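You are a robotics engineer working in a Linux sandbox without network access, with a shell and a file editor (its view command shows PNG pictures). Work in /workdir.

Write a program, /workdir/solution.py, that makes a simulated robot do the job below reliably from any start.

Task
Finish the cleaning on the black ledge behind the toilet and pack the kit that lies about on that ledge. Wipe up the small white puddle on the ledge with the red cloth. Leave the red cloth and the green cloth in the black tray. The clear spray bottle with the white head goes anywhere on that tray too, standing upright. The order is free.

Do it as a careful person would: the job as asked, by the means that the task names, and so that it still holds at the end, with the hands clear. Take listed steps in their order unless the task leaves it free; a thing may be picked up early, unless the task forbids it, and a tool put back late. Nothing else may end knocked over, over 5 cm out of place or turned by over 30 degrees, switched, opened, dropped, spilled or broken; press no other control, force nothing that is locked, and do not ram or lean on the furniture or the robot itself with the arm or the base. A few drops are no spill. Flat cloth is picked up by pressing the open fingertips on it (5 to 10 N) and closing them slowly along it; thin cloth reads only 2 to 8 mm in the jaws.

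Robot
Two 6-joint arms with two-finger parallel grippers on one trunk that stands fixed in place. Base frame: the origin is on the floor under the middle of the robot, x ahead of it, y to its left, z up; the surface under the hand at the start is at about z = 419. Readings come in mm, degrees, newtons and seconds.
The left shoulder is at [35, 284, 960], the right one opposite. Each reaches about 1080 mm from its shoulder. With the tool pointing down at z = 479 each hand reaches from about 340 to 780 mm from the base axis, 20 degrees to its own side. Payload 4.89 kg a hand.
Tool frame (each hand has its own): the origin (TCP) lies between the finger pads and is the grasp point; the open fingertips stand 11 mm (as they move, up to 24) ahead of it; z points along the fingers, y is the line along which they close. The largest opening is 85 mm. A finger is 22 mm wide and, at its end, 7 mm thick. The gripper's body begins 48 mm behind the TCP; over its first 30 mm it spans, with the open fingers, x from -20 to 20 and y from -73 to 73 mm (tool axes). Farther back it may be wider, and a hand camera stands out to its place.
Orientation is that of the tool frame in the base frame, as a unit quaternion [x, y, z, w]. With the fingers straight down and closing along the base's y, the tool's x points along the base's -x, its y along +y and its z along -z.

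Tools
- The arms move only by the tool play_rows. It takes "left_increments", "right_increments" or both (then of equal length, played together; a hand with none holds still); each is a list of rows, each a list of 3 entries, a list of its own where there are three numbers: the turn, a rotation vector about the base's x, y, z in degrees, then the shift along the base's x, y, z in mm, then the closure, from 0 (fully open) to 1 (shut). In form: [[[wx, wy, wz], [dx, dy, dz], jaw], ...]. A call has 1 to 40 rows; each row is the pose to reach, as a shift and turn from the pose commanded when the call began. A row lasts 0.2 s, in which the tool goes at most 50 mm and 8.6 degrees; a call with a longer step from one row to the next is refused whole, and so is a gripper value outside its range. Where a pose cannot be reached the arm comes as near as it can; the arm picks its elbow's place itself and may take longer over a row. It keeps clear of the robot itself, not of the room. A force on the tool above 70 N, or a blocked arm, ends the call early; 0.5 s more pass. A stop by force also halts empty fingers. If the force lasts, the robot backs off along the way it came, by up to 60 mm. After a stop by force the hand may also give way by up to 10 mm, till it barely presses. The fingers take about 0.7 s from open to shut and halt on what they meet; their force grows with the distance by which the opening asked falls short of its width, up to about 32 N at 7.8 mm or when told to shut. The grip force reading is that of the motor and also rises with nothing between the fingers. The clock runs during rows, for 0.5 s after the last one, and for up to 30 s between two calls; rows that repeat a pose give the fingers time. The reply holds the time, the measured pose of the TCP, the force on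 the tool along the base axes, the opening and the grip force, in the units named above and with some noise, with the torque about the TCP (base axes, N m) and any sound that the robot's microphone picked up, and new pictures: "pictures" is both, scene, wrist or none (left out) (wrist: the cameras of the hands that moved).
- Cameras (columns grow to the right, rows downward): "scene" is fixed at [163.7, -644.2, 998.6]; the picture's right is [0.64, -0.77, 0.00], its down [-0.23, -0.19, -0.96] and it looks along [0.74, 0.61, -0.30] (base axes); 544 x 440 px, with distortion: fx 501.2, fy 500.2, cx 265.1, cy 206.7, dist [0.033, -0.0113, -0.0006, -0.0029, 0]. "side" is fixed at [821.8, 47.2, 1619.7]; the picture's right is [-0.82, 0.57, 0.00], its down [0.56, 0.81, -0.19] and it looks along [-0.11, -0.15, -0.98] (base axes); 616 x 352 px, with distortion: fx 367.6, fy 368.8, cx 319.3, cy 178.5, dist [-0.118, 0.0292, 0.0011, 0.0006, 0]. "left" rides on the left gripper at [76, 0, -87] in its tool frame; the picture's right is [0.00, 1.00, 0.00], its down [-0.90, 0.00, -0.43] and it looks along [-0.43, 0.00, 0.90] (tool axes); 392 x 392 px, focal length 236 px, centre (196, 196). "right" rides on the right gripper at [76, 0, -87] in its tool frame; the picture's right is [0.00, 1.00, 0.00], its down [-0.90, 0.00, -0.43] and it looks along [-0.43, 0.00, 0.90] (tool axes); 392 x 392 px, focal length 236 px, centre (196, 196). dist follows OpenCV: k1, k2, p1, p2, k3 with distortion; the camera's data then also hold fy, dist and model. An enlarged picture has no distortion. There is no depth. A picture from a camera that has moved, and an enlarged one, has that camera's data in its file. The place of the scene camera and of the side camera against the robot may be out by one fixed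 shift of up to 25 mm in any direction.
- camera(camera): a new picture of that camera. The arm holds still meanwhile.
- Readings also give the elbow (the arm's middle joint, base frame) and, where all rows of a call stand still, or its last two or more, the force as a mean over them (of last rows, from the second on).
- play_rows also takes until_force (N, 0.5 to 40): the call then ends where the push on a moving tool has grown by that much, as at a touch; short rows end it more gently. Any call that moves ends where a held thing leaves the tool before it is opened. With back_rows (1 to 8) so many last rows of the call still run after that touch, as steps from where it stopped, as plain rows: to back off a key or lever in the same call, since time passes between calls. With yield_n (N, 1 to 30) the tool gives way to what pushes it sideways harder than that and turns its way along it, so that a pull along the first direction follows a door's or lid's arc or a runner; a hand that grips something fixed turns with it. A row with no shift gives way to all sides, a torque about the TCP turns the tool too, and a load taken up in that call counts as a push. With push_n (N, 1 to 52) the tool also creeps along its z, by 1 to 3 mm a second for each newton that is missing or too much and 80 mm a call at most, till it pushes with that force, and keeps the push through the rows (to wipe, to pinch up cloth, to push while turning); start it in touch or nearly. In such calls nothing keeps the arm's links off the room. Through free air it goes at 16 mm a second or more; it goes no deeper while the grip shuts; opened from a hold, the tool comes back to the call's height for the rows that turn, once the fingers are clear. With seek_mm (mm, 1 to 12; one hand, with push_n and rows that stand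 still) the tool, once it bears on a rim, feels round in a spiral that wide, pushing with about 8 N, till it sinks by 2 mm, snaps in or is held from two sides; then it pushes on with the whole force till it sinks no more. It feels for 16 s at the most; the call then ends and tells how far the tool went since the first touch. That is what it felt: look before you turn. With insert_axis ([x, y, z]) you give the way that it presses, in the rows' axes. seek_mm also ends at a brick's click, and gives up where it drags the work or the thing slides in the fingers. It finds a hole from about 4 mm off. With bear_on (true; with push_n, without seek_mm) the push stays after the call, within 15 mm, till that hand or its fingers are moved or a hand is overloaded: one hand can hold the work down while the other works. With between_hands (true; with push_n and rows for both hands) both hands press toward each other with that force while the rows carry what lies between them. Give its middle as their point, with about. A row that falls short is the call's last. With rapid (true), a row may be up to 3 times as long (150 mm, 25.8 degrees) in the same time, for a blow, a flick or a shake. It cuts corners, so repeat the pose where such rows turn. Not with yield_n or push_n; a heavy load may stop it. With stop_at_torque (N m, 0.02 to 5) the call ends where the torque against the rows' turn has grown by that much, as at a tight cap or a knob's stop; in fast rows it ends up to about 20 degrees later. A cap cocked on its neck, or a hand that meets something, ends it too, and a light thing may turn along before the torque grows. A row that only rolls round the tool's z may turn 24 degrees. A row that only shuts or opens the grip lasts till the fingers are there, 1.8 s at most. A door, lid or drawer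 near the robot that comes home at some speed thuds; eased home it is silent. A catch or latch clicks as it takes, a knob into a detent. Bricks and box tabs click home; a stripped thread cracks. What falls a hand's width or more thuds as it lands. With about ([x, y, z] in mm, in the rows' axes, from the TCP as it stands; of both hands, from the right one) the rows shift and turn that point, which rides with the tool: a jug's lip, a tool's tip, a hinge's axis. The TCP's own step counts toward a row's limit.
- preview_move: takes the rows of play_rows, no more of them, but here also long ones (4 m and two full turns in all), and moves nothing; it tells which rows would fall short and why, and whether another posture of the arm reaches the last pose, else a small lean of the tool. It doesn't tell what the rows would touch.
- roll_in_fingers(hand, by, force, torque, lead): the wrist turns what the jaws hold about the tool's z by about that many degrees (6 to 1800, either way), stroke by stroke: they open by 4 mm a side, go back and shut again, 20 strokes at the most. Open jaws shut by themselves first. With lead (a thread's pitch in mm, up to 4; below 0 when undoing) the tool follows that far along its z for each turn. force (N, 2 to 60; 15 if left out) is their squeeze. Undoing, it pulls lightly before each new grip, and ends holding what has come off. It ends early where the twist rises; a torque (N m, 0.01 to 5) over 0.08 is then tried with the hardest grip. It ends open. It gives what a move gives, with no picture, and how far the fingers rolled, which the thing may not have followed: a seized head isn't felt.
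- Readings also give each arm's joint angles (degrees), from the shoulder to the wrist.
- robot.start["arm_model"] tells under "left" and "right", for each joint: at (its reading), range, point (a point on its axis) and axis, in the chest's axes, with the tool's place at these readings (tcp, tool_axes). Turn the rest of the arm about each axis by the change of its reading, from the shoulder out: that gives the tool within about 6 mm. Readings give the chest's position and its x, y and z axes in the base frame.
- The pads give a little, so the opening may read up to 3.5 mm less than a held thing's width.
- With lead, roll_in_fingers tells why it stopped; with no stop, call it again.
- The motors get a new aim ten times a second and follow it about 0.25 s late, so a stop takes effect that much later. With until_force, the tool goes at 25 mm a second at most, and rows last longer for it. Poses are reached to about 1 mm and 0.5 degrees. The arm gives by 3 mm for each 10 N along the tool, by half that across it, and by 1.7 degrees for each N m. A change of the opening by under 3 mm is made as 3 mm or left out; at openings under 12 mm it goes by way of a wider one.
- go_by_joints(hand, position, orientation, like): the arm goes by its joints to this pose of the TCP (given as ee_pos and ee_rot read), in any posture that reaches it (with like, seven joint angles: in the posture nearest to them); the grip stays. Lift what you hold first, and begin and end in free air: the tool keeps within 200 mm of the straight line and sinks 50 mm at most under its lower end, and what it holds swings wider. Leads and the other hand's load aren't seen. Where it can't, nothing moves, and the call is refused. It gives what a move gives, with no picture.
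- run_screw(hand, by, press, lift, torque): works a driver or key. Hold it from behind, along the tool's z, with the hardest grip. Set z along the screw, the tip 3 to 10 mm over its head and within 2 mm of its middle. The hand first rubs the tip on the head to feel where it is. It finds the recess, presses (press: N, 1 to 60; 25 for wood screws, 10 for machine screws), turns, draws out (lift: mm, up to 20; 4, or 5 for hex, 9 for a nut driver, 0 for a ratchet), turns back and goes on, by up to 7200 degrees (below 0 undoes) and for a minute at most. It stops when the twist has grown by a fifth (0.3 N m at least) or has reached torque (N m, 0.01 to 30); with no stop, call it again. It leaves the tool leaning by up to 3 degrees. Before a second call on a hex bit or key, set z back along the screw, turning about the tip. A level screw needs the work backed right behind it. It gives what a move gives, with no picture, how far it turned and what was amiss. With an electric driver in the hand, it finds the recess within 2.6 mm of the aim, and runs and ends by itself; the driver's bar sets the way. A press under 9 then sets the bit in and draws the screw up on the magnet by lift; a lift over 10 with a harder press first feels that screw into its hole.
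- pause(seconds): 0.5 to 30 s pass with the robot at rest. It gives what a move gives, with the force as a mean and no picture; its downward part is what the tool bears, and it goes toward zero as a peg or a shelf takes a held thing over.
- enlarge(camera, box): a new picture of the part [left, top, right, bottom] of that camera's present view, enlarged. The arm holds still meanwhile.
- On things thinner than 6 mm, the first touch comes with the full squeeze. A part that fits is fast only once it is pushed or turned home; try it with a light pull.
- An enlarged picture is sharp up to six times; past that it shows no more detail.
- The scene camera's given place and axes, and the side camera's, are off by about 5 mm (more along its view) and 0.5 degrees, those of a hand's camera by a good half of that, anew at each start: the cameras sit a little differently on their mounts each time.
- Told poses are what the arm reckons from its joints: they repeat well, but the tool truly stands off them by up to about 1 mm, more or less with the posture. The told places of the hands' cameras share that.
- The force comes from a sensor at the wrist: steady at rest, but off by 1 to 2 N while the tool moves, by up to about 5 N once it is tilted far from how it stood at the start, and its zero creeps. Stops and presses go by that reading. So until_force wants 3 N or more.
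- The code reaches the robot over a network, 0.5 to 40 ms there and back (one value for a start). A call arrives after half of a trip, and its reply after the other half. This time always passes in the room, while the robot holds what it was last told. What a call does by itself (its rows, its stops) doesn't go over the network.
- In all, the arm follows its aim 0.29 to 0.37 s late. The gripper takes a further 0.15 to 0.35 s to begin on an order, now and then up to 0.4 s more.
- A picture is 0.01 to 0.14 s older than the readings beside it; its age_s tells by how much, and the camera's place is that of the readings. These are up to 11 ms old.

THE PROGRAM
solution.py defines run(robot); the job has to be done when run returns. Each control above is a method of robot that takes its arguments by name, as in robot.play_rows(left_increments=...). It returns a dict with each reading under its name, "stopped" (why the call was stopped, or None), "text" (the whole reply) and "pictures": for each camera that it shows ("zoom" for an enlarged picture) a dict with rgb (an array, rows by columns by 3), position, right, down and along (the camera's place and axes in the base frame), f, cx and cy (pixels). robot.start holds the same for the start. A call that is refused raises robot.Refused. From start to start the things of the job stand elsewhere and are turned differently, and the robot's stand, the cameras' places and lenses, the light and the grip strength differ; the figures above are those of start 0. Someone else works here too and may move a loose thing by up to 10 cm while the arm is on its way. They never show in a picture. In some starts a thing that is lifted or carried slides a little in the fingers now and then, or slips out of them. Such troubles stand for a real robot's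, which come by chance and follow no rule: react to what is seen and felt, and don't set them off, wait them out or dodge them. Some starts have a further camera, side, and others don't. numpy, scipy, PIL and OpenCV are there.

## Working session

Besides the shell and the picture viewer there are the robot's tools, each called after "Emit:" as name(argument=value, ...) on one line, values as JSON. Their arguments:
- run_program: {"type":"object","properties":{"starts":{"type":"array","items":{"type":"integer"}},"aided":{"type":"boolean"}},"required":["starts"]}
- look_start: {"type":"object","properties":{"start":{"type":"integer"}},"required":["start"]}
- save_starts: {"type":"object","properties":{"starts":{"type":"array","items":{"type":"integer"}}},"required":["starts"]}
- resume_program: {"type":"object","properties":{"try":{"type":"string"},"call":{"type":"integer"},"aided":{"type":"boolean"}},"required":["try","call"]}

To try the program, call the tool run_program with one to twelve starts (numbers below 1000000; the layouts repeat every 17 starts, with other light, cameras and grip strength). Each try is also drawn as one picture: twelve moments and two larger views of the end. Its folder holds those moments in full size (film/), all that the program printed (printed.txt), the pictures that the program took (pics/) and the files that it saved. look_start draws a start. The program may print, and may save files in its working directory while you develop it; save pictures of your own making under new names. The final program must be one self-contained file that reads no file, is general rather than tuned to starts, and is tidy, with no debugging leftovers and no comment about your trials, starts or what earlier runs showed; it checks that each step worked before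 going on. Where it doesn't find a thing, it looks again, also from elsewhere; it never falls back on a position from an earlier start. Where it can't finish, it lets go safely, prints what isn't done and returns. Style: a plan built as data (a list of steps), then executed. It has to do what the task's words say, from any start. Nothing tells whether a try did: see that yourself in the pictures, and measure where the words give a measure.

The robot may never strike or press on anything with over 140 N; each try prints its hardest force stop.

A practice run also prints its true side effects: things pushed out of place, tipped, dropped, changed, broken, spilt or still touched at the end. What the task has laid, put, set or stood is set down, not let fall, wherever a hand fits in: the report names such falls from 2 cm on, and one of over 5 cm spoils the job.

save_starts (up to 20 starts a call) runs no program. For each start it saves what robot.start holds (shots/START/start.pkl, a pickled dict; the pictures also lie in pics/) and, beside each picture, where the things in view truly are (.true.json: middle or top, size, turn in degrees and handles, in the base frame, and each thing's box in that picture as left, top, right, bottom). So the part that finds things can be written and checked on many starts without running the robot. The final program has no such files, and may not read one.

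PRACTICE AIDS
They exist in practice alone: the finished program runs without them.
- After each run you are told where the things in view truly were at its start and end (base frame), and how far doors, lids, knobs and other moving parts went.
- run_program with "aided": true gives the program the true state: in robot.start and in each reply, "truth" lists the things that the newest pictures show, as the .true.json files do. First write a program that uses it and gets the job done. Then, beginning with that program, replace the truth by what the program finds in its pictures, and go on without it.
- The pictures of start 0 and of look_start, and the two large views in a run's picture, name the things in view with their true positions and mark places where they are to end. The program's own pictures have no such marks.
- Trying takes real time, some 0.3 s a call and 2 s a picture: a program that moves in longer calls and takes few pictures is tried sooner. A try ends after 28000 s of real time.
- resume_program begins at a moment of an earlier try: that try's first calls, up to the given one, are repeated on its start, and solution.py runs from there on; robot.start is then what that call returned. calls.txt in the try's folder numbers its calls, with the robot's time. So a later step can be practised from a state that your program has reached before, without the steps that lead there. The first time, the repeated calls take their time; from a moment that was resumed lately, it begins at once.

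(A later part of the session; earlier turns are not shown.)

```bash
cd /workdir; cat src/a_head.py src/b_vision.py
```

```text
"""Wipe up the puddle on the ledge and pack both cloths and the spray bottle into the tray.

Lengths are in mm and angles in degrees, in the base frame. The robot faces the wall, so the
ledge runs along y. All places are measured with the hand cameras; only sizes are given here.
"""
from collections import namedtuple
from dataclasses import dataclass
from functools import partial
from itertools import product

import cv2
import numpy as np
from scipy.spatial import cKDTree
from scipy.spatial.transform import Rotation

LEDGE_DEPTH, LEDGE_LENGTH, LEDGE_THICKNESS = 170.0, 793.0, 25.0
TRAY_HALF = np.array([127.5, 102.5])
TRAY_CORNER, TRAY_HEIGHT, TRAY_FLOOR, TRAY_SLOPE = 24.0, 16.0, 4.0, 14.0
BOTTLE_RADIUS, BOTTLE_HEIGHT, HEAD_START, HEAD_REACH = 23.5, 205.0, 150.0, 39.0
CLOTH_THICKNESS, HEAP_EDGE, HEAP_HEIGHT = 12.0, 35.0, 55.0  # folded flat; once pinched, at its end and its top
CLOTH_SHRINK = np.array([1.0, 0.8])  # what is left of its size along and across a pinch
NAMES = {"red": "red cloth", "green": "green cloth", "bottle": "spray bottle"}
UP = np.array([0.0, 0.0, 1.0])


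class Setback(Exception):
    """An attempt did not work out; the step can be tried again after a new look."""


def heading(yaw):
    """The level unit vector at this angle from x, and the one to its left."""
    c, s = np.cos(np.radians(yaw)), np.sin(np.radians(yaw))
    return np.array([c, s]), np.array([-s, c])


def at_height(xy, z):
    xy = np.asarray(xy, float)
    return np.concatenate([xy, np.broadcast_to(z, xy.shape[:-1])[..., None]], axis=-1)


def grid(*axes):
    """All combinations of the axes' values, one to a row."""
    return np.stack(np.meshgrid(*axes, indexing="ij"), axis=-1).reshape(-1, len(axes)).astype(float)


@dataclass(frozen=True)
class Ledge:
    top: float
    wall: float
    right: float

    @property
    def front(self):
        return self.wall - LEDGE_DEPTH

    @property
    def left(self):
        return self.right + LEDGE_LENGTH

    def inset(self, xy):
        """How far inside the ledge's outline the points lie."""
        x, y = xy[..., 0], xy[..., 1]
        return np.min([x - self.front, self.wall - x, y - self.right, self.left - y], axis=0)


@dataclass(frozen=True)
class Tray:
    centre: np.ndarray
    yaw: float

    def inset(self, xy):
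        """How far inside the rim the points lie."""
        local = np.abs((xy[..., :2] - self.centre) @ np.array(heading(self.yaw)).T)
        over = local - (TRAY_HALF - TRAY_CORNER)
        return TRAY_CORNER - np.linalg.norm(np.maximum(over, 0), axis=-1) - np.minimum(over.max(axis=-1), 0)


@dataclass(frozen=True)
class Patch:
    """A cloth or a puddle, as points that cover it evenly when seen from above."""
    points: np.ndarray

    @property
    def centre(self):
        return self.points.mean(axis=0)

    @property
    def area(self):
        return cv2.contourArea(cv2.convexHull(self.points.astype(np.float32)))

    @property
    def yaw(self):
        """How its sides are turned, within 45 degrees of the base's axes."""
        return (cv2.minAreaRect(self.points.astype(np.float32))[2] + 45) % 90 - 45

    @property
    def anchor(self):
        """Its near edge and its middle across, which a slanting view shows truly."""
        return np.array([np.percentile(self.points[:, 0], 3), self.centre[1]])

    def half_size(self, yaw):
        local = (self.points - self.centre) @ np.array(heading(yaw)).T
        return np.ptp(np.percentile(local, [1, 99], axis=0), axis=0) / 2

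    def distance(self, xy):
        return cKDTree(self.points).query(xy[..., :2])[0]


def floor_height(ledge, tray, xy):
    """The height of what a thing stands on at these points."""
    return ledge.top + TRAY_FLOOR * (tray.inset(xy) > 0)


# ---------------------------------------------------------------- seeing

class View:
    """One picture of a hand camera, sampled at points of the room."""

    def __init__(self, picture):
        self.eye = np.asarray(picture["position"], float)
        self.axes = np.array([picture["right"], picture["down"], picture["along"]], float)
        self.f, self.middle = picture["f"], np.array([picture["cx"], picture["cy"]]) - 0.5
        self.rgb = cv2.GaussianBlur(picture["rgb"].astype(np.float32), (0, 0), 0.7)
        # In the weakest channel the ledge, the tray and both cloths are dark.
        self.pale = np.log(self.rgb.min(axis=2) + 8)

    def sample(self, image, points):
        """The image's values at the points; NaN where they are out of view."""
        local = (points - self.eye) @ self.axes.T
        pixel = self.middle + self.f * local[..., :2] / np.maximum(local[..., 2:], 1e-3)
        flat = np.clip(pixel, -9, 9999).astype(np.float32).reshape(-1, 2)
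        padded = np.pad(flat, ((0, -len(flat) % 1024), (0, 0))).reshape(-1, 1024, 2)
        values = cv2.remap(image, padded, None, cv2.INTER_LINEAR, borderValue=np.nan)
        return values.ravel()[:len(flat)].reshape(points.shape[:-1])

    def onto(self, points, z):
        """Where the lines of sight through the points meet the level z."""
        rays = points - self.eye
        return self.eye + rays * ((z - self.eye[2]) / rays[..., 2:])

    def through(self, pixel):
        return self.eye + np.append((pixel - self.middle) / self.f, 1) @ self.axes

    def colour_mask(self, colour):
        red, green, blue = np.moveaxis(self.rgb, 2, 0)
        if colour == "red":
            mask = red > 2.0 * np.maximum(green, blue) + 8
        else:
            mask = green > 1.5 * np.maximum(red, blue) + 5
        return cv2.morphologyEx(mask.astype(np.float32), cv2.MORPH_OPEN, np.ones((3, 3)))


def blobs(mask):
    """The connected parts of a mask, largest first."""
    count, labels, stats, _ = cv2.connectedComponentsWithStats(mask.astype(np.uint8))
    return [labels == i for i in sorted(range(1, count), key=lambda i: -stats[i, cv2.CC_STAT_AREA])]


def plan_grid(x_range, y_range, step):
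    return np.stack(np.meshgrid(np.arange(*x_range, step), np.arange(*y_range, step), indexing="ij"), axis=-1)


def triangulate(views, points):
    """The point where the views' lines of sight through their points meet, and by how much they miss."""
    rays = [(p - v.eye) / np.linalg.norm(p - v.eye) for v, p in zip(views, points)]
    across = [np.eye(3) - np.outer(ray, ray) for ray in rays]
    point = np.linalg.solve(sum(across), sum(a @ v.eye for a, v in zip(across, views)))
    return point, max(np.linalg.norm(a @ (point - v.eye)) for a, v in zip(across, views))


def find_wall(view, top, x_range, y_range):
    """The x at which the dark ledge meets the pale wall."""
    plan = plan_grid(x_range, y_range, 1.0)[:, ::4]
    pale = view.sample(view.pale, at_height(plan, top))
    rise = np.nan_to_num(np.clip(pale[8:] - pale[:-8], 0, 2)) ** 2
    return plan[4 + rise.sum(axis=1).argmax(), 0, 0]


def find_right_end(view, top, front, y_range):
    """The y at which the ledge's dark front edge begins, or None if that is out of view."""
    plan = plan_grid((front - 6, front + 14), y_range, 2.0)
    pale = view.sample(view.pale, at_height(plan, top)).mean(axis=0)
    drop = np.nan_to_num(np.convolve(pale, [-1] * 10 + [1] * 10, "same") / 10)[10:-10]
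    return plan[0, 10 + drop.argmax(), 1] if drop.max() > 0.5 else None


def find_ledge(views):
    """The ledge, from two views of one camera that show the red cloth and, for the exact height, the puddle."""
    parts = [blobs(view.colour_mask("red")) for view in views]
    if not all(part and part[0].sum() > 100 for part in parts):
        return None
    sights = [view.through(np.argwhere(part[0]).mean(axis=0)[::-1]) for view, part in zip(views, parts)]
    cloth, miss = triangulate(views, sights)
    if miss > 8:
        return None
    x, y, top = cloth - CLOTH_THICKNESS / 2 * UP
    near = (x, x + LEDGE_DEPTH), (y - 200, y + 300)
    rough = Ledge(top, find_wall(views[0], top, *near), y - LEDGE_LENGTH / 2)
    puddles = [find_puddle(view, rough) for view in views]
    if all(puddles):
        point, miss = triangulate(views, [at_height(p.centre, top) for p in puddles])
        if miss < 4 and abs(point[2] - top) < 25:
            top = point[2]
    wall = find_wall(views[0], top, *near)
    right = find_right_end(views[0], top, wall - LEDGE_DEPTH, (y - LEDGE_LENGTH, y))
    return None if right is None else Ledge(top, wall, right)


def whiteness(view, ledge):
    """Points of the ledge's top, and how much paler than the bare ledge each one is."""
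    plan = plan_grid((ledge.front + 4, ledge.wall - 6), (ledge.right, ledge.left), 1.0)
    points = at_height(plan, ledge.top)
    pale = view.sample(view.pale, points)
    bare = view.sample(cv2.dilate(view.colour_mask("red"), np.ones((5, 5))), points) == 0
    black = np.median(pale[bare]) if bare.any() else np.nan
    return plan, np.where(bare | np.isnan(pale), pale - black, 0)


def find_puddle(view, ledge):
    """White liquid with black ledge all round it."""
    plan, white = whiteness(view, ledge)
    for part in blobs(white > 1.0):
        if part.sum() < 300:
            break
        wide, wider = (cv2.dilate(part.astype(np.uint8), np.ones((k, k))) > 0 for k in (13, 25))
        if not part[-1].any() and np.mean(white[wider & ~wide] < 0.7) > 0.85:
            return Patch(plan[part])
    return None


def liquid_left(view, ledge, puddle):
    """The area in square mm where the puddle was that is still white or out of view."""
    plan, white = whiteness(view, ledge)
    near = np.linalg.norm(plan - puddle.centre, axis=-1) < puddle.half_size(0).max() + 15
    return np.count_nonzero(near & ~(white < 1.1))


def find_cloth(view, ledge, colour, height):
    """The cloth of this colour and height on the ledge or the tray, and whether all of it is in view."""
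    plan = plan_grid((ledge.front - 160, ledge.wall + 15), (ledge.right - 60, ledge.left + 160), 2.0)
    mask = view.colour_mask(colour)
    seen = np.minimum(*(view.sample(mask, at_height(plan, ledge.top + z)) for z in (CLOTH_THICKNESS, height)))
    # The opening takes off the streaks of colour that show in the clear bottle.
    solid = cv2.morphologyEx((seen > 0.5).astype(np.uint8), cv2.MORPH_CLOSE, np.ones((3, 3)))
    parts = blobs(cv2.morphologyEx(solid, cv2.MORPH_OPEN, cv2.getStructuringElement(cv2.MORPH_ELLIPSE, (9, 9))))
    if not parts or parts[0].sum() < 300:
        return None, False
    fringe = cv2.dilate(parts[0].astype(np.uint8), np.ones((5, 5))) > 0
    return Patch(plan[parts[0]]), np.isnan(seen[fringe]).sum() < 30


def tray_outline():
    """Evenly spaced points of the rim in the tray's own axes, with their outward normals."""
    inner = TRAY_HALF - TRAY_CORNER
    points, normals = [], []
    for quarter, signs in enumerate([(1, 1), (-1, 1), (-1, -1), (1, -1)]):
        corner = inner * signs
        for angle in 90 * quarter + np.arange(0, 90, 18):
            points.append(corner + TRAY_CORNER * heading(angle)[0])
            normals.append(heading(angle)[0])
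        normal, way = heading(90 * quarter + 90)
        for run in np.arange(0, 2 * inner[quarter % 2], 9):
            points.append(corner + TRAY_CORNER * normal + run * way)
            normals.append(normal)
    return np.array(points), np.array(normals)


def tray_scores(view, ledge, poses, reach):
    """How well the rim shows at each pose (x, y, yaw). It shows best where it juts over the ledge."""
    points, normals = tray_outline()
    turn = np.array(heading(poses[:, 2])).transpose(2, 0, 1)
    rim, out = poses[:, None, :2] + points @ turn, normals @ turn
    z = ledge.top + TRAY_HEIGHT - 1
    step = np.nan_to_num(view.sample(view.pale, at_height(rim + reach * out, z))
                         - view.sample(view.pale, at_height(rim - reach * out, z)))
    inner = at_height(rim - reach * out, z)
    free = ((view.onto(inner, ledge.top - LEDGE_THICKNESS)[..., 0] < ledge.front - 6)
            | (view.onto(inner, ledge.top)[..., 0] > ledge.wall + 6))
    return np.where(free, np.clip(step, -0.3, 0.8), 0.25 * np.minimum(np.abs(step), 0.4)).sum(axis=1)


def fit_tray(view, ledge):
    """The best fit of the tray's outline, from coarse to fine, and its score."""
    span = np.arange(max(ledge.right, view.eye[1] - 330), min(ledge.left + 10, view.eye[1] + 420), 10)
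    poses = grid(np.arange(ledge.front, ledge.wall - TRAY_HALF[1] + 16, 8), span, np.arange(0, 180, 6))
    for reach, keep, shift, turn in [(8, 12, 4, 2), (4, 3, 1.5, 0.7), (2.5, 1, 0.5, 0.25)]:
        best = poses[np.argsort(-tray_scores(view, ledge, poses, reach))[:keep]]
        around = grid(*[np.arange(-2, 3) * s for s in (shift, shift, turn)])
        poses = (best[:, None] + around).reshape(-1, 3)
    scores = tray_scores(view, ledge, poses, 2.5)
    x, y, yaw = poses[scores.argmax()]
    return Tray(np.array([x, y]), yaw), scores.max()


def bottle_scores(view, feet):
    """How well an upright bottle shows on each of the feet: white collar and head, clear flanks, round foot."""
    toward = view.eye[:2] - feet[:, :2]
    distance = np.linalg.norm(toward, axis=1, keepdims=True)
    near = at_height(toward / distance, 0)[:, None]
    side = np.cross(UP, near)
    blur = np.maximum(2.0, 1.6 * distance / view.f)[:, None]

    def pale(radius, angles, heights):
        angle, height = grid(np.radians(angles), heights).T[:, None, :, None]
        points = feet[:, None] + radius * (np.cos(angle) * near + np.sin(angle) * side) + height * UP
        return view.sample(view.pale, points)

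    def edge(radius, angles, heights):
        return pale(radius - blur, angles, heights) - pale(radius + blur, angles, heights)

    def share(steps, full):
        return np.clip(np.nan_to_num(steps) / full, -1, 1).mean(axis=1)

    arc = [-40, -20, 20, 40]
    signs = [share(edge(15, [-90], [155, 160, 164]), 0.25),
             share(edge(15, [90], [155, 160, 164]), 0.25),
             share(pale(15, arc, [154]) - pale(15, arc, [147]), 0.35),
             share(pale(5, [-90, 0, 90], [197]) - pale(5, [-90, 0, 90], [216]), 0.25),
             share(np.abs(edge(BOTTLE_RADIUS, [-90, 90], np.arange(15, 120, 15))), 0.15),
             np.maximum(share(edge(BOTTLE_RADIUS - 1, np.arange(-60, 61, 15), [4]), 0.7), 0.15)]
    on_black = pale(24, [-90, 90], [160]).min(axis=1) < pale(15, [0], [160])[:, 0] - 1.2
    return np.prod(np.maximum(signs, 0.02), axis=0) ** (1 / len(signs)) * ~on_black


def find_bottle(views, ledge, tray, near=None):
    """The foot of the bottle, if it stands upright on the ledge or the tray."""
    def floor(places):
        return floor_height(ledge, tray, places)

    def scores(places):
        # The third number of a place allows for the camera's error in height.
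        feet = at_height(places[:, :2], floor(places) + places[:, 2])
        return np.mean([bottle_scores(view, feet) for view in views], axis=0) - (places[:, 2] / 40) ** 2

    span = (ledge.right, ledge.left + 100) if near is None else (near[1] - 120, near[1] + 120)
    places = grid(np.arange(ledge.front, ledge.wall - 15, 5), np.arange(*span, 2.5), [-4, 0, 4])
    best = places[np.argsort(-scores(places))[:6]]
    places = (best[:, None] + grid(np.arange(-6, 7, 1.5), np.arange(-3, 3.1, 0.75), np.arange(-3, 4, 1.5)))
    places = places.reshape(-1, 3)
    fit = scores(places)
    place = places[fit > fit.max() - 0.03].mean(axis=0)
    return at_height(place[:2], floor(place)) if fit.max() > 0.7 else None
```

```bash
cd /workdir; cat src/c_room.py
```

```text
# ---------------------------------------------------------------- reach and clearance
# A pose is (x, y, z, tilt, yaw): the fingers lean by tilt from straight down toward the heading yaw.

LEFT_SHOULDER = np.array([60.0, 420.0, 960.0])
ARM_REACH, ARM_OFFSET, WRIST_LINK, HAND_LENGTH = 807.0, 134.0, 100.0, 242.0
HAND_BALLS = np.array([  # tool x, y, z and radius: fingertips, knuckles, body and camera
    (0, 46, 4, 14), (0, -46, 4, 14), (0, 52, -28, 18), (0, -52, -28, 18), (0, 52, -62, 23), (0, -52, -62, 23),
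    (0, 0, -70, 30), (0, 0, -110, 42), (0, 0, -165, 42), (76, 0, -87, 28)], float)
WRIST_RADIUS = 50.0
CLOTH_TILTS, BOTTLE_TILT, YAWS = np.array([25, 30, 35, 40]), 60, np.arange(-40, 41, 8)
PINCH_LEAD, GRASP_HEIGHT, WIPE_SHIFT = 14.0, 95.0, 10.0

Load = namedtuple("Load", "name shape hang origin")
Options = namedtuple("Options", "sides poses points cost")


def tool_axes(poses):
    """The tool's x, y and z, one to a row."""
    tilt, yaw = np.radians(poses[..., 3]), np.radians(poses[..., 4])
    across = np.stack([-np.sin(yaw), np.cos(yaw), 0 * yaw], axis=-1)
    along = np.stack([np.sin(tilt) * np.cos(yaw), np.sin(tilt) * np.sin(yaw), -np.cos(tilt)], axis=-1)
    return np.stack([np.cross(across, along), across, along], axis=-2)


def shifted(poses, x=0, y=0, z=0, yaw=0):
    return poses + np.array([x, y, z, 0, yaw])


def backed(poses, distance):
    """The poses drawn back along the fingers."""
    result = np.array(poses, float)
    result[..., :3] -= distance * tool_axes(result)[..., 2, :]
    return result


def footprint(poses, shape):
    """Where points given ahead and to the left of the hand lie at each pose."""
    return poses[:, None, :2] + shape @ np.array(heading(poses[:, 4])).transpose(2, 0, 1)


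def densify(waypoints, step, turn=6.0):
    """Poses along the waypoints, after the first, at most one step and one turn apart."""
    poses = []
    for a, b in zip(waypoints, waypoints[1:]):
        count = max(np.linalg.norm((b - a)[:3]) / step, np.linalg.norm((b - a)[3:]) / turn)
        poses += list(np.linspace(a, b, int(np.ceil(count)) + 1)[1:])
    return np.array(poses or [waypoints[-1]])


def arm_shape(side, poses):
    """Centres and radii of balls round the hand and wrist, and the reach that the arm has to spare."""
    axes = tool_axes(poses)
    wrist = poses[:, :3] - HAND_LENGTH * axes[:, 2]
    shoulder = LEFT_SHOULDER * [1, side, 1]
    x, y = (wrist - shoulder).T[:2]
    swing = np.arctan2(y, x) + side * np.arcsin(ARM_OFFSET / np.maximum(np.hypot(x, y), ARM_OFFSET))
    across = np.stack([-np.sin(swing), np.cos(swing), 0 * swing], axis=-1)
    link = np.cross(axes[:, 2], across)
    joint = wrist - WRIST_LINK * link / np.linalg.norm(link, axis=1, keepdims=True)
    spare = ARM_REACH - np.linalg.norm(joint + side * ARM_OFFSET * across - shoulder, axis=1)
    housings = np.stack([wrist] + [joint + side * out * across for out in (0, 70, 140)], axis=1)
    centres = np.concatenate([poses[:, None, :3] + HAND_BALLS[:, :3] @ axes, housings], axis=1)
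    return centres, np.append(HAND_BALLS[:, 3], [WRIST_RADIUS] * 4), spare


def beyond(*gaps):
    """The distance from a block, given the gaps to it along directions square to each other."""
    return np.sqrt(sum(np.maximum(gap, 0) ** 2 for gap in gaps))


def rectangle(half_size):
    return grid(np.linspace(-1, 1, 9), np.linspace(-1, 1, 9)) * half_size


def cheapest(options, group):
    """The cheapest feasible one of each group of options."""
    order = np.argsort(options.cost)
    order = order[np.isfinite(options.cost[order])]
    keep = order[np.unique(group[order], return_index=True)[1]]
    return Options(*(field[keep] for field in options))


class Room:
    """What has been seen of the room, and the choice of poses in it."""

    def __init__(self, ledge):
        self.ledge, self.tray, self.puddle = ledge, None, None
        self.things = {}  # a Patch for a cloth, the foot for the bottle; nothing for what is held or lost
        self.flat_sizes = {}  # for each cloth that has been pinched into a heap, its half size before

    def see_cloth(self, view, name):
        return find_cloth(view, self.ledge, name, HEAP_EDGE if name in self.flat_sizes else CLOTH_THICKNESS)

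    def cloths(self, but=None):
        return [thing for name, thing in self.things.items() if name not in (but, "bottle")]

    def floor(self, xy):
        return floor_height(self.ledge, self.tray, xy)

    def ground(self, points):
        """The height of the highest thing under each set of points, the bottle aside."""
        height = np.where(self.tray.inset(points) > -45, TRAY_HEIGHT, 0)
        for cloth in self.cloths():
            height = np.where(cloth.distance(points) < 30, HEAP_HEIGHT, height)
        return self.ledge.top + height.max(axis=-1)

    def is_packed(self, name):
        thing = self.things.get(name)
        if thing is None:
            return False
        if name == "bottle":
            return self.tray.inset(thing) > BOTTLE_RADIUS
        return np.mean(self.tray.inset(thing.points) < -3) < min(1600 / thing.area, 0.4)

    def clearance(self, side, poses, load=None, mind_bottle=True):
        """How far the hand, wrist and load keep from the room at each pose; below zero out of reach."""
        centres, radii, spare = arm_shape(side, poses)
        x, y, z = np.moveaxis(centres, -1, 0)
        ledge = self.ledge
        gaps = [ledge.wall - x,
                z - (ledge.top - 50),                                                # toilet and hand spray
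                beyond(ledge.front - x, y - ledge.left, z - ledge.top),
                beyond(ledge.wall - 80 - x, ledge.top + 315 - z),                    # flush button
                y - (ledge.right - 205),                                             # side counter
                beyond(ledge.wall - 390 - x, ledge.left + 190 - y, z - ledge.top - 150),  # wash stand
                beyond(ledge.wall - 390 - x, ledge.left + 230 - y, z - ledge.top - 270)]  # basin
        if self.tray:
            gaps.append(beyond(-self.tray.inset(centres), z - ledge.top - TRAY_HEIGHT))
        foot = self.things.get("bottle") if mind_bottle else None
        if foot is not None:
            off_axis, height = np.hypot(x - foot[0], y - foot[1]), z - foot[2]
            gaps.append(beyond(off_axis - BOTTLE_RADIUS, height - HEAD_START))
            gaps.append(beyond(off_axis - HEAD_REACH, np.maximum(HEAD_START - height, height - BOTTLE_HEIGHT)))
        gap = (np.min(gaps, axis=0) - radii).min(axis=1)
        if load and foot is not None:
            hanging = footprint(poses, load.shape * [1, 0.6])
            gap = np.minimum(gap, np.linalg.norm(hanging - foot[:2], axis=-1).min(axis=1) - BOTTLE_RADIUS)
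        return np.where(spare > 0, gap, spare - 1)

    def strain(self, side, name, poses):
        """The cost of working on this thing at each pose; infinite where the hand can't."""
        if name == "bottle":
            stages = [poses, shifted(poses, z=30), backed(poses, 110)]
            cost = (poses[:, 4] / 40) ** 2
        else:
            stages = [poses, shifted(poses, z=70)]
            cost = ((poses[:, 3] - 27) / 12) ** 2
        gap = np.min([self.clearance(side, stage, mind_bottle=name != "bottle") for stage in stages], axis=0)
        stretch = np.maximum(1 - arm_shape(side, poses)[2] / 40, 0) ** 2
        return np.where(gap > 6, cost + stretch + np.maximum(1 - gap / 16, 0), np.inf)

    def grasp(self, side, name):
        """The best pose for taking the thing, and its cost. For a cloth it is a little above the pinch."""
        thing = self.things[name]
        if name == "bottle":
            poses = shifted(grid(*thing[:, None], [BOTTLE_TILT], YAWS), z=GRASP_HEIGHT)
            cost = 0
        else:
            poses = grid(np.arange(-24, 49, 8), np.arange(-32, 33, 8), [0], CLOTH_TILTS, YAWS)
            cost = (poses[:, :2] ** 2).sum(axis=1) / 20 ** 2 + ((poses[:, 4] - thing.yaw) / 20) ** 2
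            poses[:, :2] += thing.centre - PINCH_LEAD * heading(poses[:, 4])[0].T
            poses[:, 2] = self.floor(poses) + 44
            # The fingers press on the cloth, so it needs the ledge under it there, and no other cloth on it.
            cost += np.where(self.ledge.inset(poses) > 12, thing.distance(poses) / 4, np.inf)
            for other in self.cloths(but=name):
                cost += np.maximum(50 - other.distance(poses), 0) / 10
        cost = cost + self.strain(side, name, poses)
        return poses[cost.argmin()], cost.min()

    def load_at(self, name, pose):
        """What the hand will hold once it has gripped at this pose."""
        thing = self.things[name]
        if name == "bottle":
            return Load(name, np.zeros((1, 2)), pose[2] - thing[2], pose)
        half_size = np.maximum(thing.half_size(pose[4]), self.flat_sizes.get(name, 0))
        middle = np.array(heading(pose[4])) @ (thing.centre - pose[:2])
        return Load(name, middle + rectangle(half_size * CLOTH_SHRINK), half_size[1] + abs(middle[1]) + 8, pose)

    def expected_load(self, name):
        thing = self.things[name]
        if name == "bottle":
            return self.load_at(name, np.array([*thing + GRASP_HEIGHT * UP, BOTTLE_TILT, 0]))
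        return self.load_at(name, np.array([*thing.centre - PINCH_LEAD * heading(thing.yaw)[0], 0, 0, thing.yaw]))

    def layings(self, side, load, places):
        """All the ways of putting the load down with its middle at each place, and the place of each."""
        bottle = load.name == "bottle"
        ways = grid(np.arange(len(places)), [BOTTLE_TILT] if bottle else CLOTH_TILTS, YAWS)
        place = ways[:, 0].astype(int)
        poses = np.column_stack([places[place], np.zeros(len(ways)), ways[:, 1:]])
        poses = np.column_stack([footprint(poses, -load.shape.mean(axis=0)[None])[:, 0], poses[:, 2:]])
        poses[:, 2] = self.floor(places[place]) + (load.hang if bottle else max(44, load.hang / 2))
        cost = self.strain(side, load.name, poses)
        return Options(np.full(len(poses), side), poses, footprint(poses, load.shape), cost), place

    def tray_options(self, load, efforts):
        """The best way to each place of the tray; efforts has the added cost of each side that may be used."""
        tray, ledge = self.tray, self.ledge
        places = tray.centre + grid(np.arange(-80, 81, 10), np.arange(-60, 61, 10)) @ np.array(heading(tray.yaw))
        if load.name == "bottle":
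            places = places[(tray.inset(places) > TRAY_SLOPE + BOTTLE_RADIUS + 4) & (ledge.inset(places) > 15)
                            & (places[:, 0] < ledge.wall - HEAD_REACH - 6)]
        else:
            places = places[tray.inset(places) > 45]
        ways, groups = [], []
        for side, effort in efforts.items():
            options, place = self.layings(side, load, places)
            outside = np.clip((8 - tray.inset(options.points)) / 16, 0, 1).mean(axis=1)
            if load.name == "bottle":  # in front it would bar the way to the rest of the tray
                awkward = np.maximum(tray.centre[0] + 25 - options.poses[:, 0], 0) / 10
            else:
                awkward = (((options.poses[:, 4] - tray.yaw + 45) % 90 - 45) / 30) ** 2
            ways.append(options._replace(cost=options.cost + effort + 80 * outside + awkward))
            groups.append(place)
        options = cheapest(Options(*map(np.concatenate, zip(*ways))), np.concatenate(groups))
        if not len(options.cost):
            raise Setback(f"no hand reaches the tray with the {NAMES[load.name]}")
        return options

    def packing(self, name, loads):
        """The side and pose for putting the thing in the tray so that all three fit.

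        loads has a load and its efforts for each thing that is still to be packed.
        """
        options = {}
        for other in NAMES:
            if other in loads:
                options[other] = self.tray_options(*loads[other])
            else:
                thing = self.things.get(other, np.full(3, 1e4))
                points = thing.points[::16] if isinstance(thing, Patch) else thing[None, :2]
                options[other] = Options(None, None, points[None], np.zeros(1))
        feet = options["bottle"].points[:, 0]

        def crowding(cloth):
            gaps = np.array([np.linalg.norm(cloth.points - foot, axis=-1).min(axis=1) for foot in feet])
            return cloth.cost + (np.maximum(BOTTLE_RADIUS + 18 - gaps, 0) / 7) ** 2

        def bounds(cloth):
            local = cloth.points @ np.array(heading(self.tray.yaw)).T
            return [local.mean(axis=1) + sign * 1.6 * local.std(axis=1) for sign in (-1, 1)]

        (red_low, red_high), (low, high) = bounds(options["red"]), bounds(options["green"])
        shared = np.maximum(np.minimum(red_high[:, None], high) - np.maximum(red_low[:, None], low), 0).prod(axis=-1)
        total = (options["bottle"].cost[:, None, None] + crowding(options["red"])[:, :, None]
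                 + crowding(options["green"])[:, None, :] + (np.maximum(shared - 1000, 0) / 1800) ** 2)
        best = dict(zip(("bottle", "red", "green"), np.unravel_index(total.argmin(), total.shape)))[name]
        return options[name].sides[best], options[name].poses[best]

    def relay(self, side, load):
        """The pose for putting the load down on a free part of the ledge that the other hand reaches too."""
        ledge, is_cloth = self.ledge, load.name != "bottle"
        places = grid(np.arange(ledge.front + 55, ledge.wall - 60, 10), np.arange(-150, 151, 10))
        taking, place = self.layings(-side, load, places + [10, 20 * side])
        taking_cost = np.full(len(places), 50.0)
        np.minimum.at(taking_cost, place, taking.cost + is_cloth * (taking.poses[:, 4] / 20) ** 2)
        _, poses, points, cost = self.layings(side, load, places)[0]
        cost += taking_cost[place] + is_cloth * (poses[:, 4] / 20) ** 2 + (poses[:, 1] / 200) ** 2
        cost += 20 * np.clip((8 - ledge.inset(points)) / 16, 0, 1).mean(axis=1)
        gaps = [-self.tray.inset(points)] + [cloth.distance(points) for cloth in self.cloths()]
        if "bottle" in self.things:
            gaps.append(np.linalg.norm(points - self.things["bottle"][:2], axis=-1) - BOTTLE_RADIUS)
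        cost += (np.maximum((20 if is_cloth else 55) - np.min(gaps, axis=(0, 2)), 0) / 10) ** 2
        if cost.min() > 40:
            raise Setback("no free place on the ledge is within reach of both hands")
        return poses[cost.argmin()]

    def wiping(self, side):
        """The two ends of a stroke across the puddle, first the roomier one, and what falls short of ideal."""
        puddle = self.puddle
        half = puddle.half_size(0)[1] + 22
        runs = np.linspace(-half, half, 13)
        best = None, np.inf
        for lead, tilt, yaw in product((10, 22, 34), CLOTH_TILTS, YAWS):
            line = grid([puddle.centre[0] - lead], puddle.centre[1] + runs, [self.ledge.top + 44], [tilt], [yaw])
            cost = self.strain(side, "red", shifted(line, x=WIPE_SHIFT))
            free = np.isfinite(cost) & (self.tray.inset(line) < -52) & (self.ledge.inset(line) > 20)
            for cloth in self.cloths(but="red"):
                free &= cloth.distance(line) > 60
            if free.sum() > 3:
                total = cost[free].max() + (np.count_nonzero(~free) / 2) ** 2 + (lead / 25) ** 2 + (yaw / 40) ** 2
                if total < best[1]:
                    ends = line[free][[0, -1]]
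                    best = ends[::-1] if runs[free][-1] > -runs[free][0] + 1 else ends, total
        return best

    def route(self, side, start, goal, load, other):
        """Poses along the shortest clear way; a load is carried low. other is the other arm's shape."""
        def clearance(poses):
            centres, radii, _ = arm_shape(side, poses)
            apart = np.linalg.norm(centres[:, :, None] - other[0], axis=-1) - radii[:, None] - other[1]
            return np.minimum(self.clearance(side, poses, load), apart.min(axis=(1, 2)) - 20)

        ways = []
        for back, height, shares in product((0, 15, 30, 50, 80, 130, 200, 280), (0,) if load else (0, 130, 250),
                                            ((0, 1), (0.6, 1), (0.8, 1), (0, 0.4))):
            turns = [start + share * (goal - start) for share in shares]
            for turn in turns:
                turn[0] = min(turn[0], max(start[0], goal[0]) - back)
                turn[2] = max(turn[2], self.ledge.top + height)
            ways.append(np.array([start, *turns, goal]))
        margin = min(15, clearance(np.array([start, goal])).min() - 3)
        for way in sorted(ways, key=lambda way: np.linalg.norm(np.diff(way[:, :3], axis=0), axis=1).sum()):
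            poses = densify(way, (20 if load.name == "bottle" else 30) if load else 42)
            if clearance(densify(way, 15)).min() >= margin:
                if load:
                    lift = 10 if load.name == "bottle" else 15
                    poses[:, 2] = self.ground(footprint(poses, load.shape * [1, 0.6])) + load.hang + lift
                return poses
        raise Setback("no clear way for the hand")
```

```bash
cd /workdir; cat src/d_job.py; cat dbg.py
```

```text
# ---------------------------------------------------------------- moving

class Hand:
    """One arm with its gripper, its camera and what it holds."""

    def __init__(self, robot, side):
        self.robot, self.side, self.name = robot, side, "left" if side > 0 else "right"
        self.jaw, self.load = 0.0, None
        self.read(robot.start)

    def read(self, reply):
        self.turn = Rotation.from_quat(reply[f"{self.name}_ee_rot"])
        _, across, along = self.turn.as_matrix().T
        yaw = np.degrees(np.arctan2(-across[0], across[1]))
        tilt = np.degrees(np.arctan2(along[:2] @ heading(yaw)[0], -along[2]))
        self.pose = np.array([*reply[f"{self.name}_ee_pos"], tilt, yaw])
        self.opening = reply[f"{self.name}_opening"]

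    def look(self):
        return View(self.robot.camera(camera=self.name)["pictures"][self.name])

    def play(self, rows, **options):
        """Play the rows; returns why they were cut short, if they were."""
        try:
            reply = self.robot.play_rows(**{f"{self.name}_increments": rows}, pictures="none", **options)
        except self.robot.Refused as refusal:
            raise Setback(f"a move was refused: {refusal}") from refusal
        self.read(reply)
        return reply["stopped"]

    def rows_to(self, poses):
        turns = Rotation.from_matrix(tool_axes(poses).transpose(0, 2, 1)) * self.turn.inv()
        return [[turn.tolist(), (pose[:3] - self.pose[:3]).tolist(), self.jaw]
                for turn, pose in zip(turns.as_rotvec(degrees=True), poses)]

    def has_grip(self):
        return self.opening > (30 if self.load.name == "bottle" else 1.5)

    def move(self, *waypoints, step=46, **options):
        """Go through the waypoints, by at most one step in a row."""
        poses = np.vstack([densify([self.pose, *waypoints], step, 7.5), waypoints[-1]])
        for part in np.array_split(poses, -(-len(poses) // 40)):
            stopped = self.play(self.rows_to(part), **options)
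            if self.load and not self.has_grip():
                raise Setback(f"the {NAMES[self.load.name]} slipped out of the fingers")
            if stopped:
                raise Setback(f"the {self.name} hand was stopped: {stopped}")
        if np.linalg.norm((self.pose - waypoints[-1])[:2]) > 10:
            raise Setback(f"the {self.name} hand fell short of its aim")

    def feel_down(self, depth, force):
        """Sink slowly by at most depth; tells whether something was met."""
        return bool(self.play(self.rows_to(densify([self.pose, shifted(self.pose, z=-depth)], 5)), until_force=force))

    def grip(self, jaw, rows=1, **options):
        jaws, self.jaw = np.linspace(self.jaw, jaw, rows + 1)[1:], jaw
        self.play([[[0, 0, 0], [0, 0, 0], float(value)] for value in jaws], **options)


def pressing(force):
    return {"push_n": force, "insert_axis": [0, 0, -1]}


# ---------------------------------------------------------------- the work

RELAY_COST = {"red": 3.5, "green": 3.5, "bottle": 7.0}


class Job:
    """The skills. Each one looks before it acts and raises Setback when its check fails."""

    def __init__(self, robot):
        self.hands = {side: Hand(robot, side) for side in (1, -1)}
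        self.room, self.glimpse, self.wipes, self.dry = None, None, 0, False

    def holder(self, name):
        return next((hand for hand in self.hands.values() if hand.load and hand.load.name == name), None)

    def travel(self, hand, goal):
        other = self.hands[-hand.side]
        centres, radii, _ = arm_shape(other.side, other.pose[None])
        hand.move(*self.room.route(hand.side, hand.pose, np.array(goal, float), hand.load, (centres[0], radii)))

    def stand_by(self, hand, y):
        """Draw an empty hand back to its own side, out of the way of work at y and facing it."""
        ledge = self.room.ledge
        aside = np.clip(y + 250, 200, ledge.left + 140) if hand.side > 0 else np.clip(y - 280, ledge.right + 120, -120)
        back = 180 + np.clip(250 - hand.side * (aside - y), 0, 100)
        goal = np.array([ledge.front - back, aside, ledge.top + 270, 28, -28 * hand.side])
        if not hand.load and np.abs(hand.pose - goal).max() > 20:
            self.travel(hand, goal)

    def make_way(self, hand, y):
        if hand.side * (hand.pose[1] - y) < 260 or hand.pose[0] > self.room.ledge.front - 100:
            self.stand_by(hand, y)

    # -------- finding

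    def look(self, y, slanting=False):
        """A view of the ledge about y, from above or from in front, by the nearest empty hand."""
        ledge = self.room.ledge
        hand = max((hand for hand in self.hands.values() if not hand.load), key=lambda hand: hand.side * y)
        other = self.hands[-hand.side]
        if other.load:
            y = hand.side * max(hand.side * y, hand.side * other.pose[1] + 230, -50)
        self.make_way(other, y)
        y = np.clip(y, ledge.right + 60, ledge.left + 60)
        self.travel(hand, (ledge.front - 200, y, ledge.top + 270, 30, 0) if slanting
                    else (ledge.front - 10, y, ledge.top + 250, 10, 0))
        return hand.look()

    def viewpoints(self, *first):
        """Where to look: first where the thing is expected, then all along the ledge."""
        return [*first, *np.linspace(self.room.ledge.left - 90, self.room.ledge.right + 90, 4)]

    def locate_ledge(self):
        for hand in self.hands.values():
            hand.move(shifted(hand.pose, x=min(0, 560 - hand.pose[0])), np.array([560, 300 * hand.side, 870, 30, 0]))
        for side, y, tilt in ((-1, -250, 30), (-1, -170, 36), (-1, -380, 24), (1, 170, 30)):
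            hand, views = self.hands[side], []
            for shift in (90, -90):
                hand.move(np.array([560, y + side * shift, 870, tilt, 0]))
                views.append(hand.look())
            ledge = find_ledge(views)
            if ledge:
                self.room = Room(ledge)
                return
            hand.move(np.array([560, 300 * side, 870, 30, 0]))
        raise Setback("the ledge with the red cloth was not found")

    def locate_tray(self):
        room = self.room
        for y in self.viewpoints(*room.tray.centre[1:] if room.tray else []):
            view = self.look(y)
            tray, score = fit_tray(view, room.ledge)
            if score > 15 and abs(tray.centre[1] - y) > 60:
                tray, score = fit_tray(self.look(tray.centre[1]), room.ledge)
            if score > 24:
                room.tray = tray
                return
        raise Setback("the tray was not found")

    def locate(self, name):
        room, known = self.room, self.room.things.get(name)
        expected = [] if known is None else [(known if name == "bottle" else known.centre)[1]]
        for y in self.viewpoints(*expected) if expected else self.viewpoints()[::-1]:
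            if name == "bottle":
                thing = find_bottle([self.look(y, slanting=True)], room.ledge, room.tray)
                if thing is not None and expected and np.linalg.norm(thing - known) < 15:
                    thing = known
            else:
                thing, whole = room.see_cloth(self.look(y), name)
                if thing and (not whole or abs(thing.centre[1] - y) > 70):
                    thing, _ = room.see_cloth(self.look(thing.centre[1]), name)
            if thing is not None:
                room.things[name] = thing
                return
        room.things.pop(name, None)
        raise Setback(f"the {NAMES[name]} was not found{' standing' * (name == 'bottle')} on the ledge or the tray")

    def locate_puddle(self):
        room = self.room
        for y in self.viewpoints((room.things["red"].centre[1] + room.tray.centre[1]) / 2):
            puddle = find_puddle(self.look(y), room.ledge)
            if puddle:
                room.puddle = puddle
                return
        raise Setback("the puddle was not found")

    def survey(self, _):
        if not self.room:
            self.locate_ledge()
        self.locate_tray()
        for name in ("green", "bottle", "red"):
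            self.locate(name)

    # -------- taking and putting

    def grasp_pose(self, hand, name):
        pose, cost = self.room.grasp(hand.side, name)
        if np.isinf(cost):
            raise Setback(f"the {hand.name} hand can't get at the {NAMES[name]}")
        return pose

    def pinch(self, hand, name):
        room, pose = self.room, self.grasp_pose(hand, name)
        self.travel(hand, shifted(pose, x=-20, z=70))
        seen, _ = room.see_cloth(hand.look(), name)
        if seen is None or np.linalg.norm(seen.anchor - room.things[name].anchor) > 18:
            raise Setback(f"the {NAMES[name]} is no longer where it was")
        hand.move(shifted(pose, z=40), shifted(pose, z=5), step=25)
        if not hand.feel_down(60, 6):
            raise Setback(f"nothing was felt where the {NAMES[name]} should be")
        hand.grip(1.0, 11, **pressing(8))
        room.flat_sizes.setdefault(name, room.things[name].half_size(pose[4]))
        return pose

    def clasp(self, hand, name):
        room, views = self.room, []
        for turns, distance in (((-30, 30), 150), ((0,), 110)):
            pose = self.grasp_pose(hand, name)
            looks = backed([shifted(pose, yaw=turn) for turn in turns], distance)
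            self.travel(hand, looks[room.clearance(hand.side, looks).argmax()])
            views.append(hand.look())
            before, foot = room.things[name], find_bottle(views[-1:], room.ledge, room.tray, pose)
            if foot is None:
                raise Setback("the bottle is no longer where it was")
            room.things[name] = foot
        if np.linalg.norm(foot - before) > 14:
            raise Setback("the bottle is no longer where it was")
        foot = find_bottle(views, room.ledge, room.tray, pose)
        if foot is not None:
            room.things[name] = foot
        pose = self.grasp_pose(hand, name)
        hand.move(backed(pose, 70), pose, step=20)
        hand.grip(1.0, 6)
        return pose

    def take(self, hand, name):
        """Grip the thing and lift it just clear."""
        room, other = self.room, self.hands[-hand.side]
        self.make_way(other, self.grasp_pose(hand, name)[1])
        pose = self.clasp(hand, name) if name == "bottle" else self.pinch(hand, name)
        hand.load = room.load_at(name, pose)
        del room.things[name]
        if not hand.has_grip():
            raise Setback(f"the fingers closed without the {NAMES[name]}")
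        hand.move(np.array([*pose[:2], room.floor(pose) + hand.load.hang + 12, *pose[3:]]), step=20)

    def release(self, hand):
        """Open the fingers and draw them away, noting where the load should now be."""
        room, load, hand.load = self.room, hand.load, None
        points = footprint(hand.pose[None], load.shape)[0]
        if load.name == "bottle":
            room.things[load.name] = at_height(points[0], room.floor(points[0]))
            hand.grip(0.0, 5)
            hand.move(backed(hand.pose, 110), step=25)
        else:
            room.things[load.name] = Patch(points)
            hand.grip(0.5, 4)
            hand.move(shifted(hand.pose, x=-20, z=70), step=20)
            hand.grip(0.0)

    def set_down(self, hand, pose):
        """Lower the load from right over its place, and let go."""
        if hand.load.name == "bottle":
            if not hand.feel_down(hand.pose[2] - pose[2] + 15, 4):
                raise Setback("nothing was felt under the bottle")
        else:
            hand.move(shifted(pose, z=30), step=15)
            hand.feel_down(30, 3)
        self.release(hand)

    def efforts(self, name):
        """For each side, the cost of getting the thing into that hand, directly or by way of the other."""
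        holder = self.holder(name)
        direct = {side: (0 if holder is hand else np.inf) if holder else self.room.grasp(side, name)[1]
                  for side, hand in self.hands.items()}
        return {side: min(direct[side], direct[-side] + RELAY_COST[name]) for side in direct}

    def hold_with(self, hand, name):
        """Get the thing into this hand, by way of the ledge if only the other one has it or reaches it."""
        room, other = self.room, self.hands[-hand.side]
        if self.holder(name) is hand:
            return
        if not self.holder(name) and room.grasp(hand.side, name)[1] > self.efforts(name)[hand.side]:
            self.take(other, name)
        if self.holder(name):
            pose = room.relay(other.side, other.load)
            self.make_way(hand, pose[1])
            self.travel(other, pose)
            self.set_down(other, pose)
            self.locate(name)
        self.take(hand, name)

    # -------- the steps

    def wipe(self, name):
        room = self.room
        if not self.holder(name):
            self.locate(name)
        if not room.puddle:
            self.locate_puddle()
        plans = {side: room.wiping(side) for side in self.hands}
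        efforts = self.efforts(name)
        side = min(plans, key=lambda side: plans[side][1] + efforts[side] * 2 * (self.wipes == 0))
        hand, ends = self.hands[side], plans[side][0]
        if ends is None:
            raise Setback("there is no room to wipe the puddle")
        self.hold_with(hand, name)
        self.make_way(self.hands[-side], room.puddle.centre[1])
        self.travel(hand, ends[0])
        hand.move(ends[0], step=20)
        if not hand.feel_down(45, 4):
            raise Setback("the ledge was not felt under the cloth")
        ends[:, 2] = hand.pose[2]
        strokes = [shifted(ends[end], x=x * WIPE_SHIFT) for x, end in ((0, 1), (1, 1), (1, 0), (-1, 0), (-1, 1), (0, 0))]
        hand.move(*strokes, step=12, **pressing(6))
        self.wipes += 1
        hand.move(shifted(hand.pose, z=hand.load.hang), step=20)
        self.travel(hand, hand.load.origin)
        self.dry = liquid_left(self.look(room.puddle.centre[1]), room.ledge, room.puddle) < 25
        if not self.dry:
            raise Setback("some of the puddle is left")

    def check_tray(self, hand):
        """Make sure, with this hand's camera, that the tray has stayed in its place."""
        view, known, before = hand.look(), self.room.tray, self.glimpse
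        self.glimpse, score = fit_tray(view, self.room.ledge)
        stayed = tray_scores(view, self.room.ledge, grid(*known.centre[:, None] + [-8, 0, 8], [known.yaw]), 4).max()
        # What was glimpsed from the side before has been checked from above since.
        is_new = all(np.linalg.norm(self.glimpse.centre - tray.centre) > 20 for tray in (known, before) if tray)
        if is_new and score > stayed + 5:
            raise Setback("the tray is no longer where it was")

    def pack(self, name):
        room = self.room
        self.locate_tray()
        if not self.holder(name):
            self.locate(name)
            if room.is_packed(name):
                return
        loads = {other: (self.holder(other).load if self.holder(other) else room.expected_load(other),
                         self.efforts(other))
                 for other in NAMES if self.holder(other) or other in room.things and not room.is_packed(other)}
        hand = self.hands[room.packing(name, loads)[0]]
        self.hold_with(hand, name)
        _, pose = room.packing(name, {**loads, name: (hand.load, {hand.side: 0})})
        self.stand_by(self.hands[-hand.side], room.tray.centre[1])
        self.travel(hand, pose)
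        self.check_tray(self.hands[-hand.side])
        self.set_down(hand, pose)
        self.locate(name)
        if not room.is_packed(name):
            raise Setback(f"the {NAMES[name]} did not end up within the tray")

    def review(self):
        """Look at everything once more, since things may have been moved meanwhile."""
        for look_again in [self.locate_tray] + [partial(self.locate, name) for name in NAMES]:
            attempt(look_again)

    def recover(self):
        """After a setback: open a hand that holds nothing, and take a load back to where it came from."""
        for hand in self.hands.values():
            if hand.load and hand.has_grip():
                self.travel(hand, hand.load.origin)
            elif hand.load:
                self.release(hand)
            elif hand.jaw:
                hand.grip(0.0)

    def put_back(self):
        for hand in self.hands.values():
            if hand.load:
                origin = hand.load.origin
                self.travel(hand, origin)
                self.set_down(hand, origin)

    def withdraw(self):
        for hand in self.hands.values():
            self.stand_by(hand, 0)


def attempt(action):
    """Run the action and tell whether it went through."""
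    try:
        action()
        return True
    except Setback as setback:
        print(f"  setback: {setback}")
        return False


Step = namedtuple("Step", "aim thing act is_done")

PLAN = [
    Step("find the ledge and the tray", None, Job.survey, lambda job, _: job.room and job.room.tray),
    Step("wipe up the puddle with the red cloth", "red", Job.wipe, lambda job, _: job.dry),
    Step("lay the red cloth in the tray", "red", Job.pack, lambda job, name: job.room.is_packed(name)),
    Step("stand the spray bottle on the tray", "bottle", Job.pack, lambda job, name: job.room.is_packed(name)),
    Step("lay the green cloth in the tray", "green", Job.pack, lambda job, name: job.room.is_packed(name)),
]
ROUNDS, ATTEMPTS = 2, 5


def carry_out(job, step):
    for _ in range(ATTEMPTS):
        if step.is_done(job, step.thing):
            return
        print(step.aim)
        if not attempt(partial(step.act, job, step.thing)) and job.room:
            attempt(job.recover) or attempt(job.recover)
    if not step.is_done(job, step.thing):
        attempt(job.put_back)


def run(robot):
    job = Job(robot)
    carry_out(job, PLAN[0])
    if not PLAN[0].is_done(job, None):
        print("NOT DONE: nothing, since the ledge and the tray were not found")
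        return
    for _ in range(ROUNDS):
        for step in PLAN[1:]:
            carry_out(job, step)
        job.review()
        undone = [step.aim for step in PLAN if not step.is_done(job, step.thing)]
        if not undone:
            break
    attempt(job.put_back)
    attempt(job.withdraw)
    print("NOT DONE: " + "; ".join(undone) if undone else "All done.")


# ---- development logging
import pickle as _pk, time as _tm, sys as _sys
np.set_printoptions(precision=1, suppress=True, linewidth=220)
_T0 = _tm.time(); _S = {"n": 0, "calls": 0}
def _log(*a):
    with open("log.txt", "a") as f: print(f"[{_tm.time()-_T0:4.0f}]", *a, file=f)
def _who():
    f = _sys._getframe(2); out = []
    while f and len(out) < 3:
        if f.f_code.co_name not in ("move", "play", "_play", "attempt", "carry_out", "run", "<lambda>", "look", "_look", "w"): out.append(f.f_code.co_name)
        f = f.f_back
    return "<".join(out)
def _play(self, rows, **o):
    try: r = self.robot.play_rows(**{f"{self.name}_increments": rows}, pictures="none", **o)
    except self.robot.Refused as e:
        _log("REFUSED", e); raise Setback(f"a move was refused: {e}") from e
    self.read(r); _S["calls"] += 1; h = self.name
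    ex = [x for x in r["text"].split("\n") if not x.startswith(("left_", "right_", "time_s", "chest", "right joints", "left joints", "stopped"))]
    _log(f"#{_S['calls']} t={r['time_s']} {h[0]} {_who()} n={len(rows)} {self.pose} F={r[h+'_force']} o={self.opening} {r['stopped'] or ''} {ex or ''}")
    return r["stopped"]
Hand.play = _play
def _look(self):
    r = self.robot.camera(camera=self.name); p = r["pictures"][self.name]; _S["n"] += 1; _S["calls"] += 1
    tag = f"p{_S['n']:02d}_{self.name[0]}_{_who().split('<')[0]}"
    cv2.imwrite(tag + ".png", p["rgb"][:, :, ::-1]); _pk.dump((p, r.get("truth")), open(tag + ".pkl", "wb"))
    _log(f"#{_S['calls']} look {tag}")
    return View(p)
Hand.look = _look
def _show(x):
    if isinstance(x, Patch): return f"Patch(c={x.centre} yaw={x.yaw:.0f} half={x.half_size(x.yaw)} anchor={x.anchor})"
    if isinstance(x, Tray): return f"Tray({x.centre} {x.yaw:.1f})"
    if isinstance(x, Ledge): return f"Ledge({x.top:.1f} {x.wall:.1f} {x.right:.1f})"
    if isinstance(x, Load): return f"Load({x.name} mid={x.shape.mean(0)} half={np.ptp(x.shape,axis=0)/2} hang={x.hang:.0f})"
    if isinstance(x, tuple): return ", ".join(map(_show, x))
    return f"{x:.2f}" if isinstance(x, float) else str(x)
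def _wrap(f):
    def w(*a, **k):
        r = f(*a, **k); _log("   ", f.__name__, [x for x in a if isinstance(x, str)] or "", _show(r)); return r
    return w
for _n in ("find_ledge", "fit_tray", "find_cloth", "find_bottle", "find_puddle", "liquid_left"): globals()[_n] = _wrap(globals()[_n])
for _n in ("packing", "relay"): setattr(Room, _n, _wrap(getattr(Room, _n)))
_print = print
def print(*a, **k):
    if k: return _print(*a, **k)
    _log("**", *a)
    if "setback" in str(a[0]) or "one" in str(a[0]).lower(): _print(*a)
```

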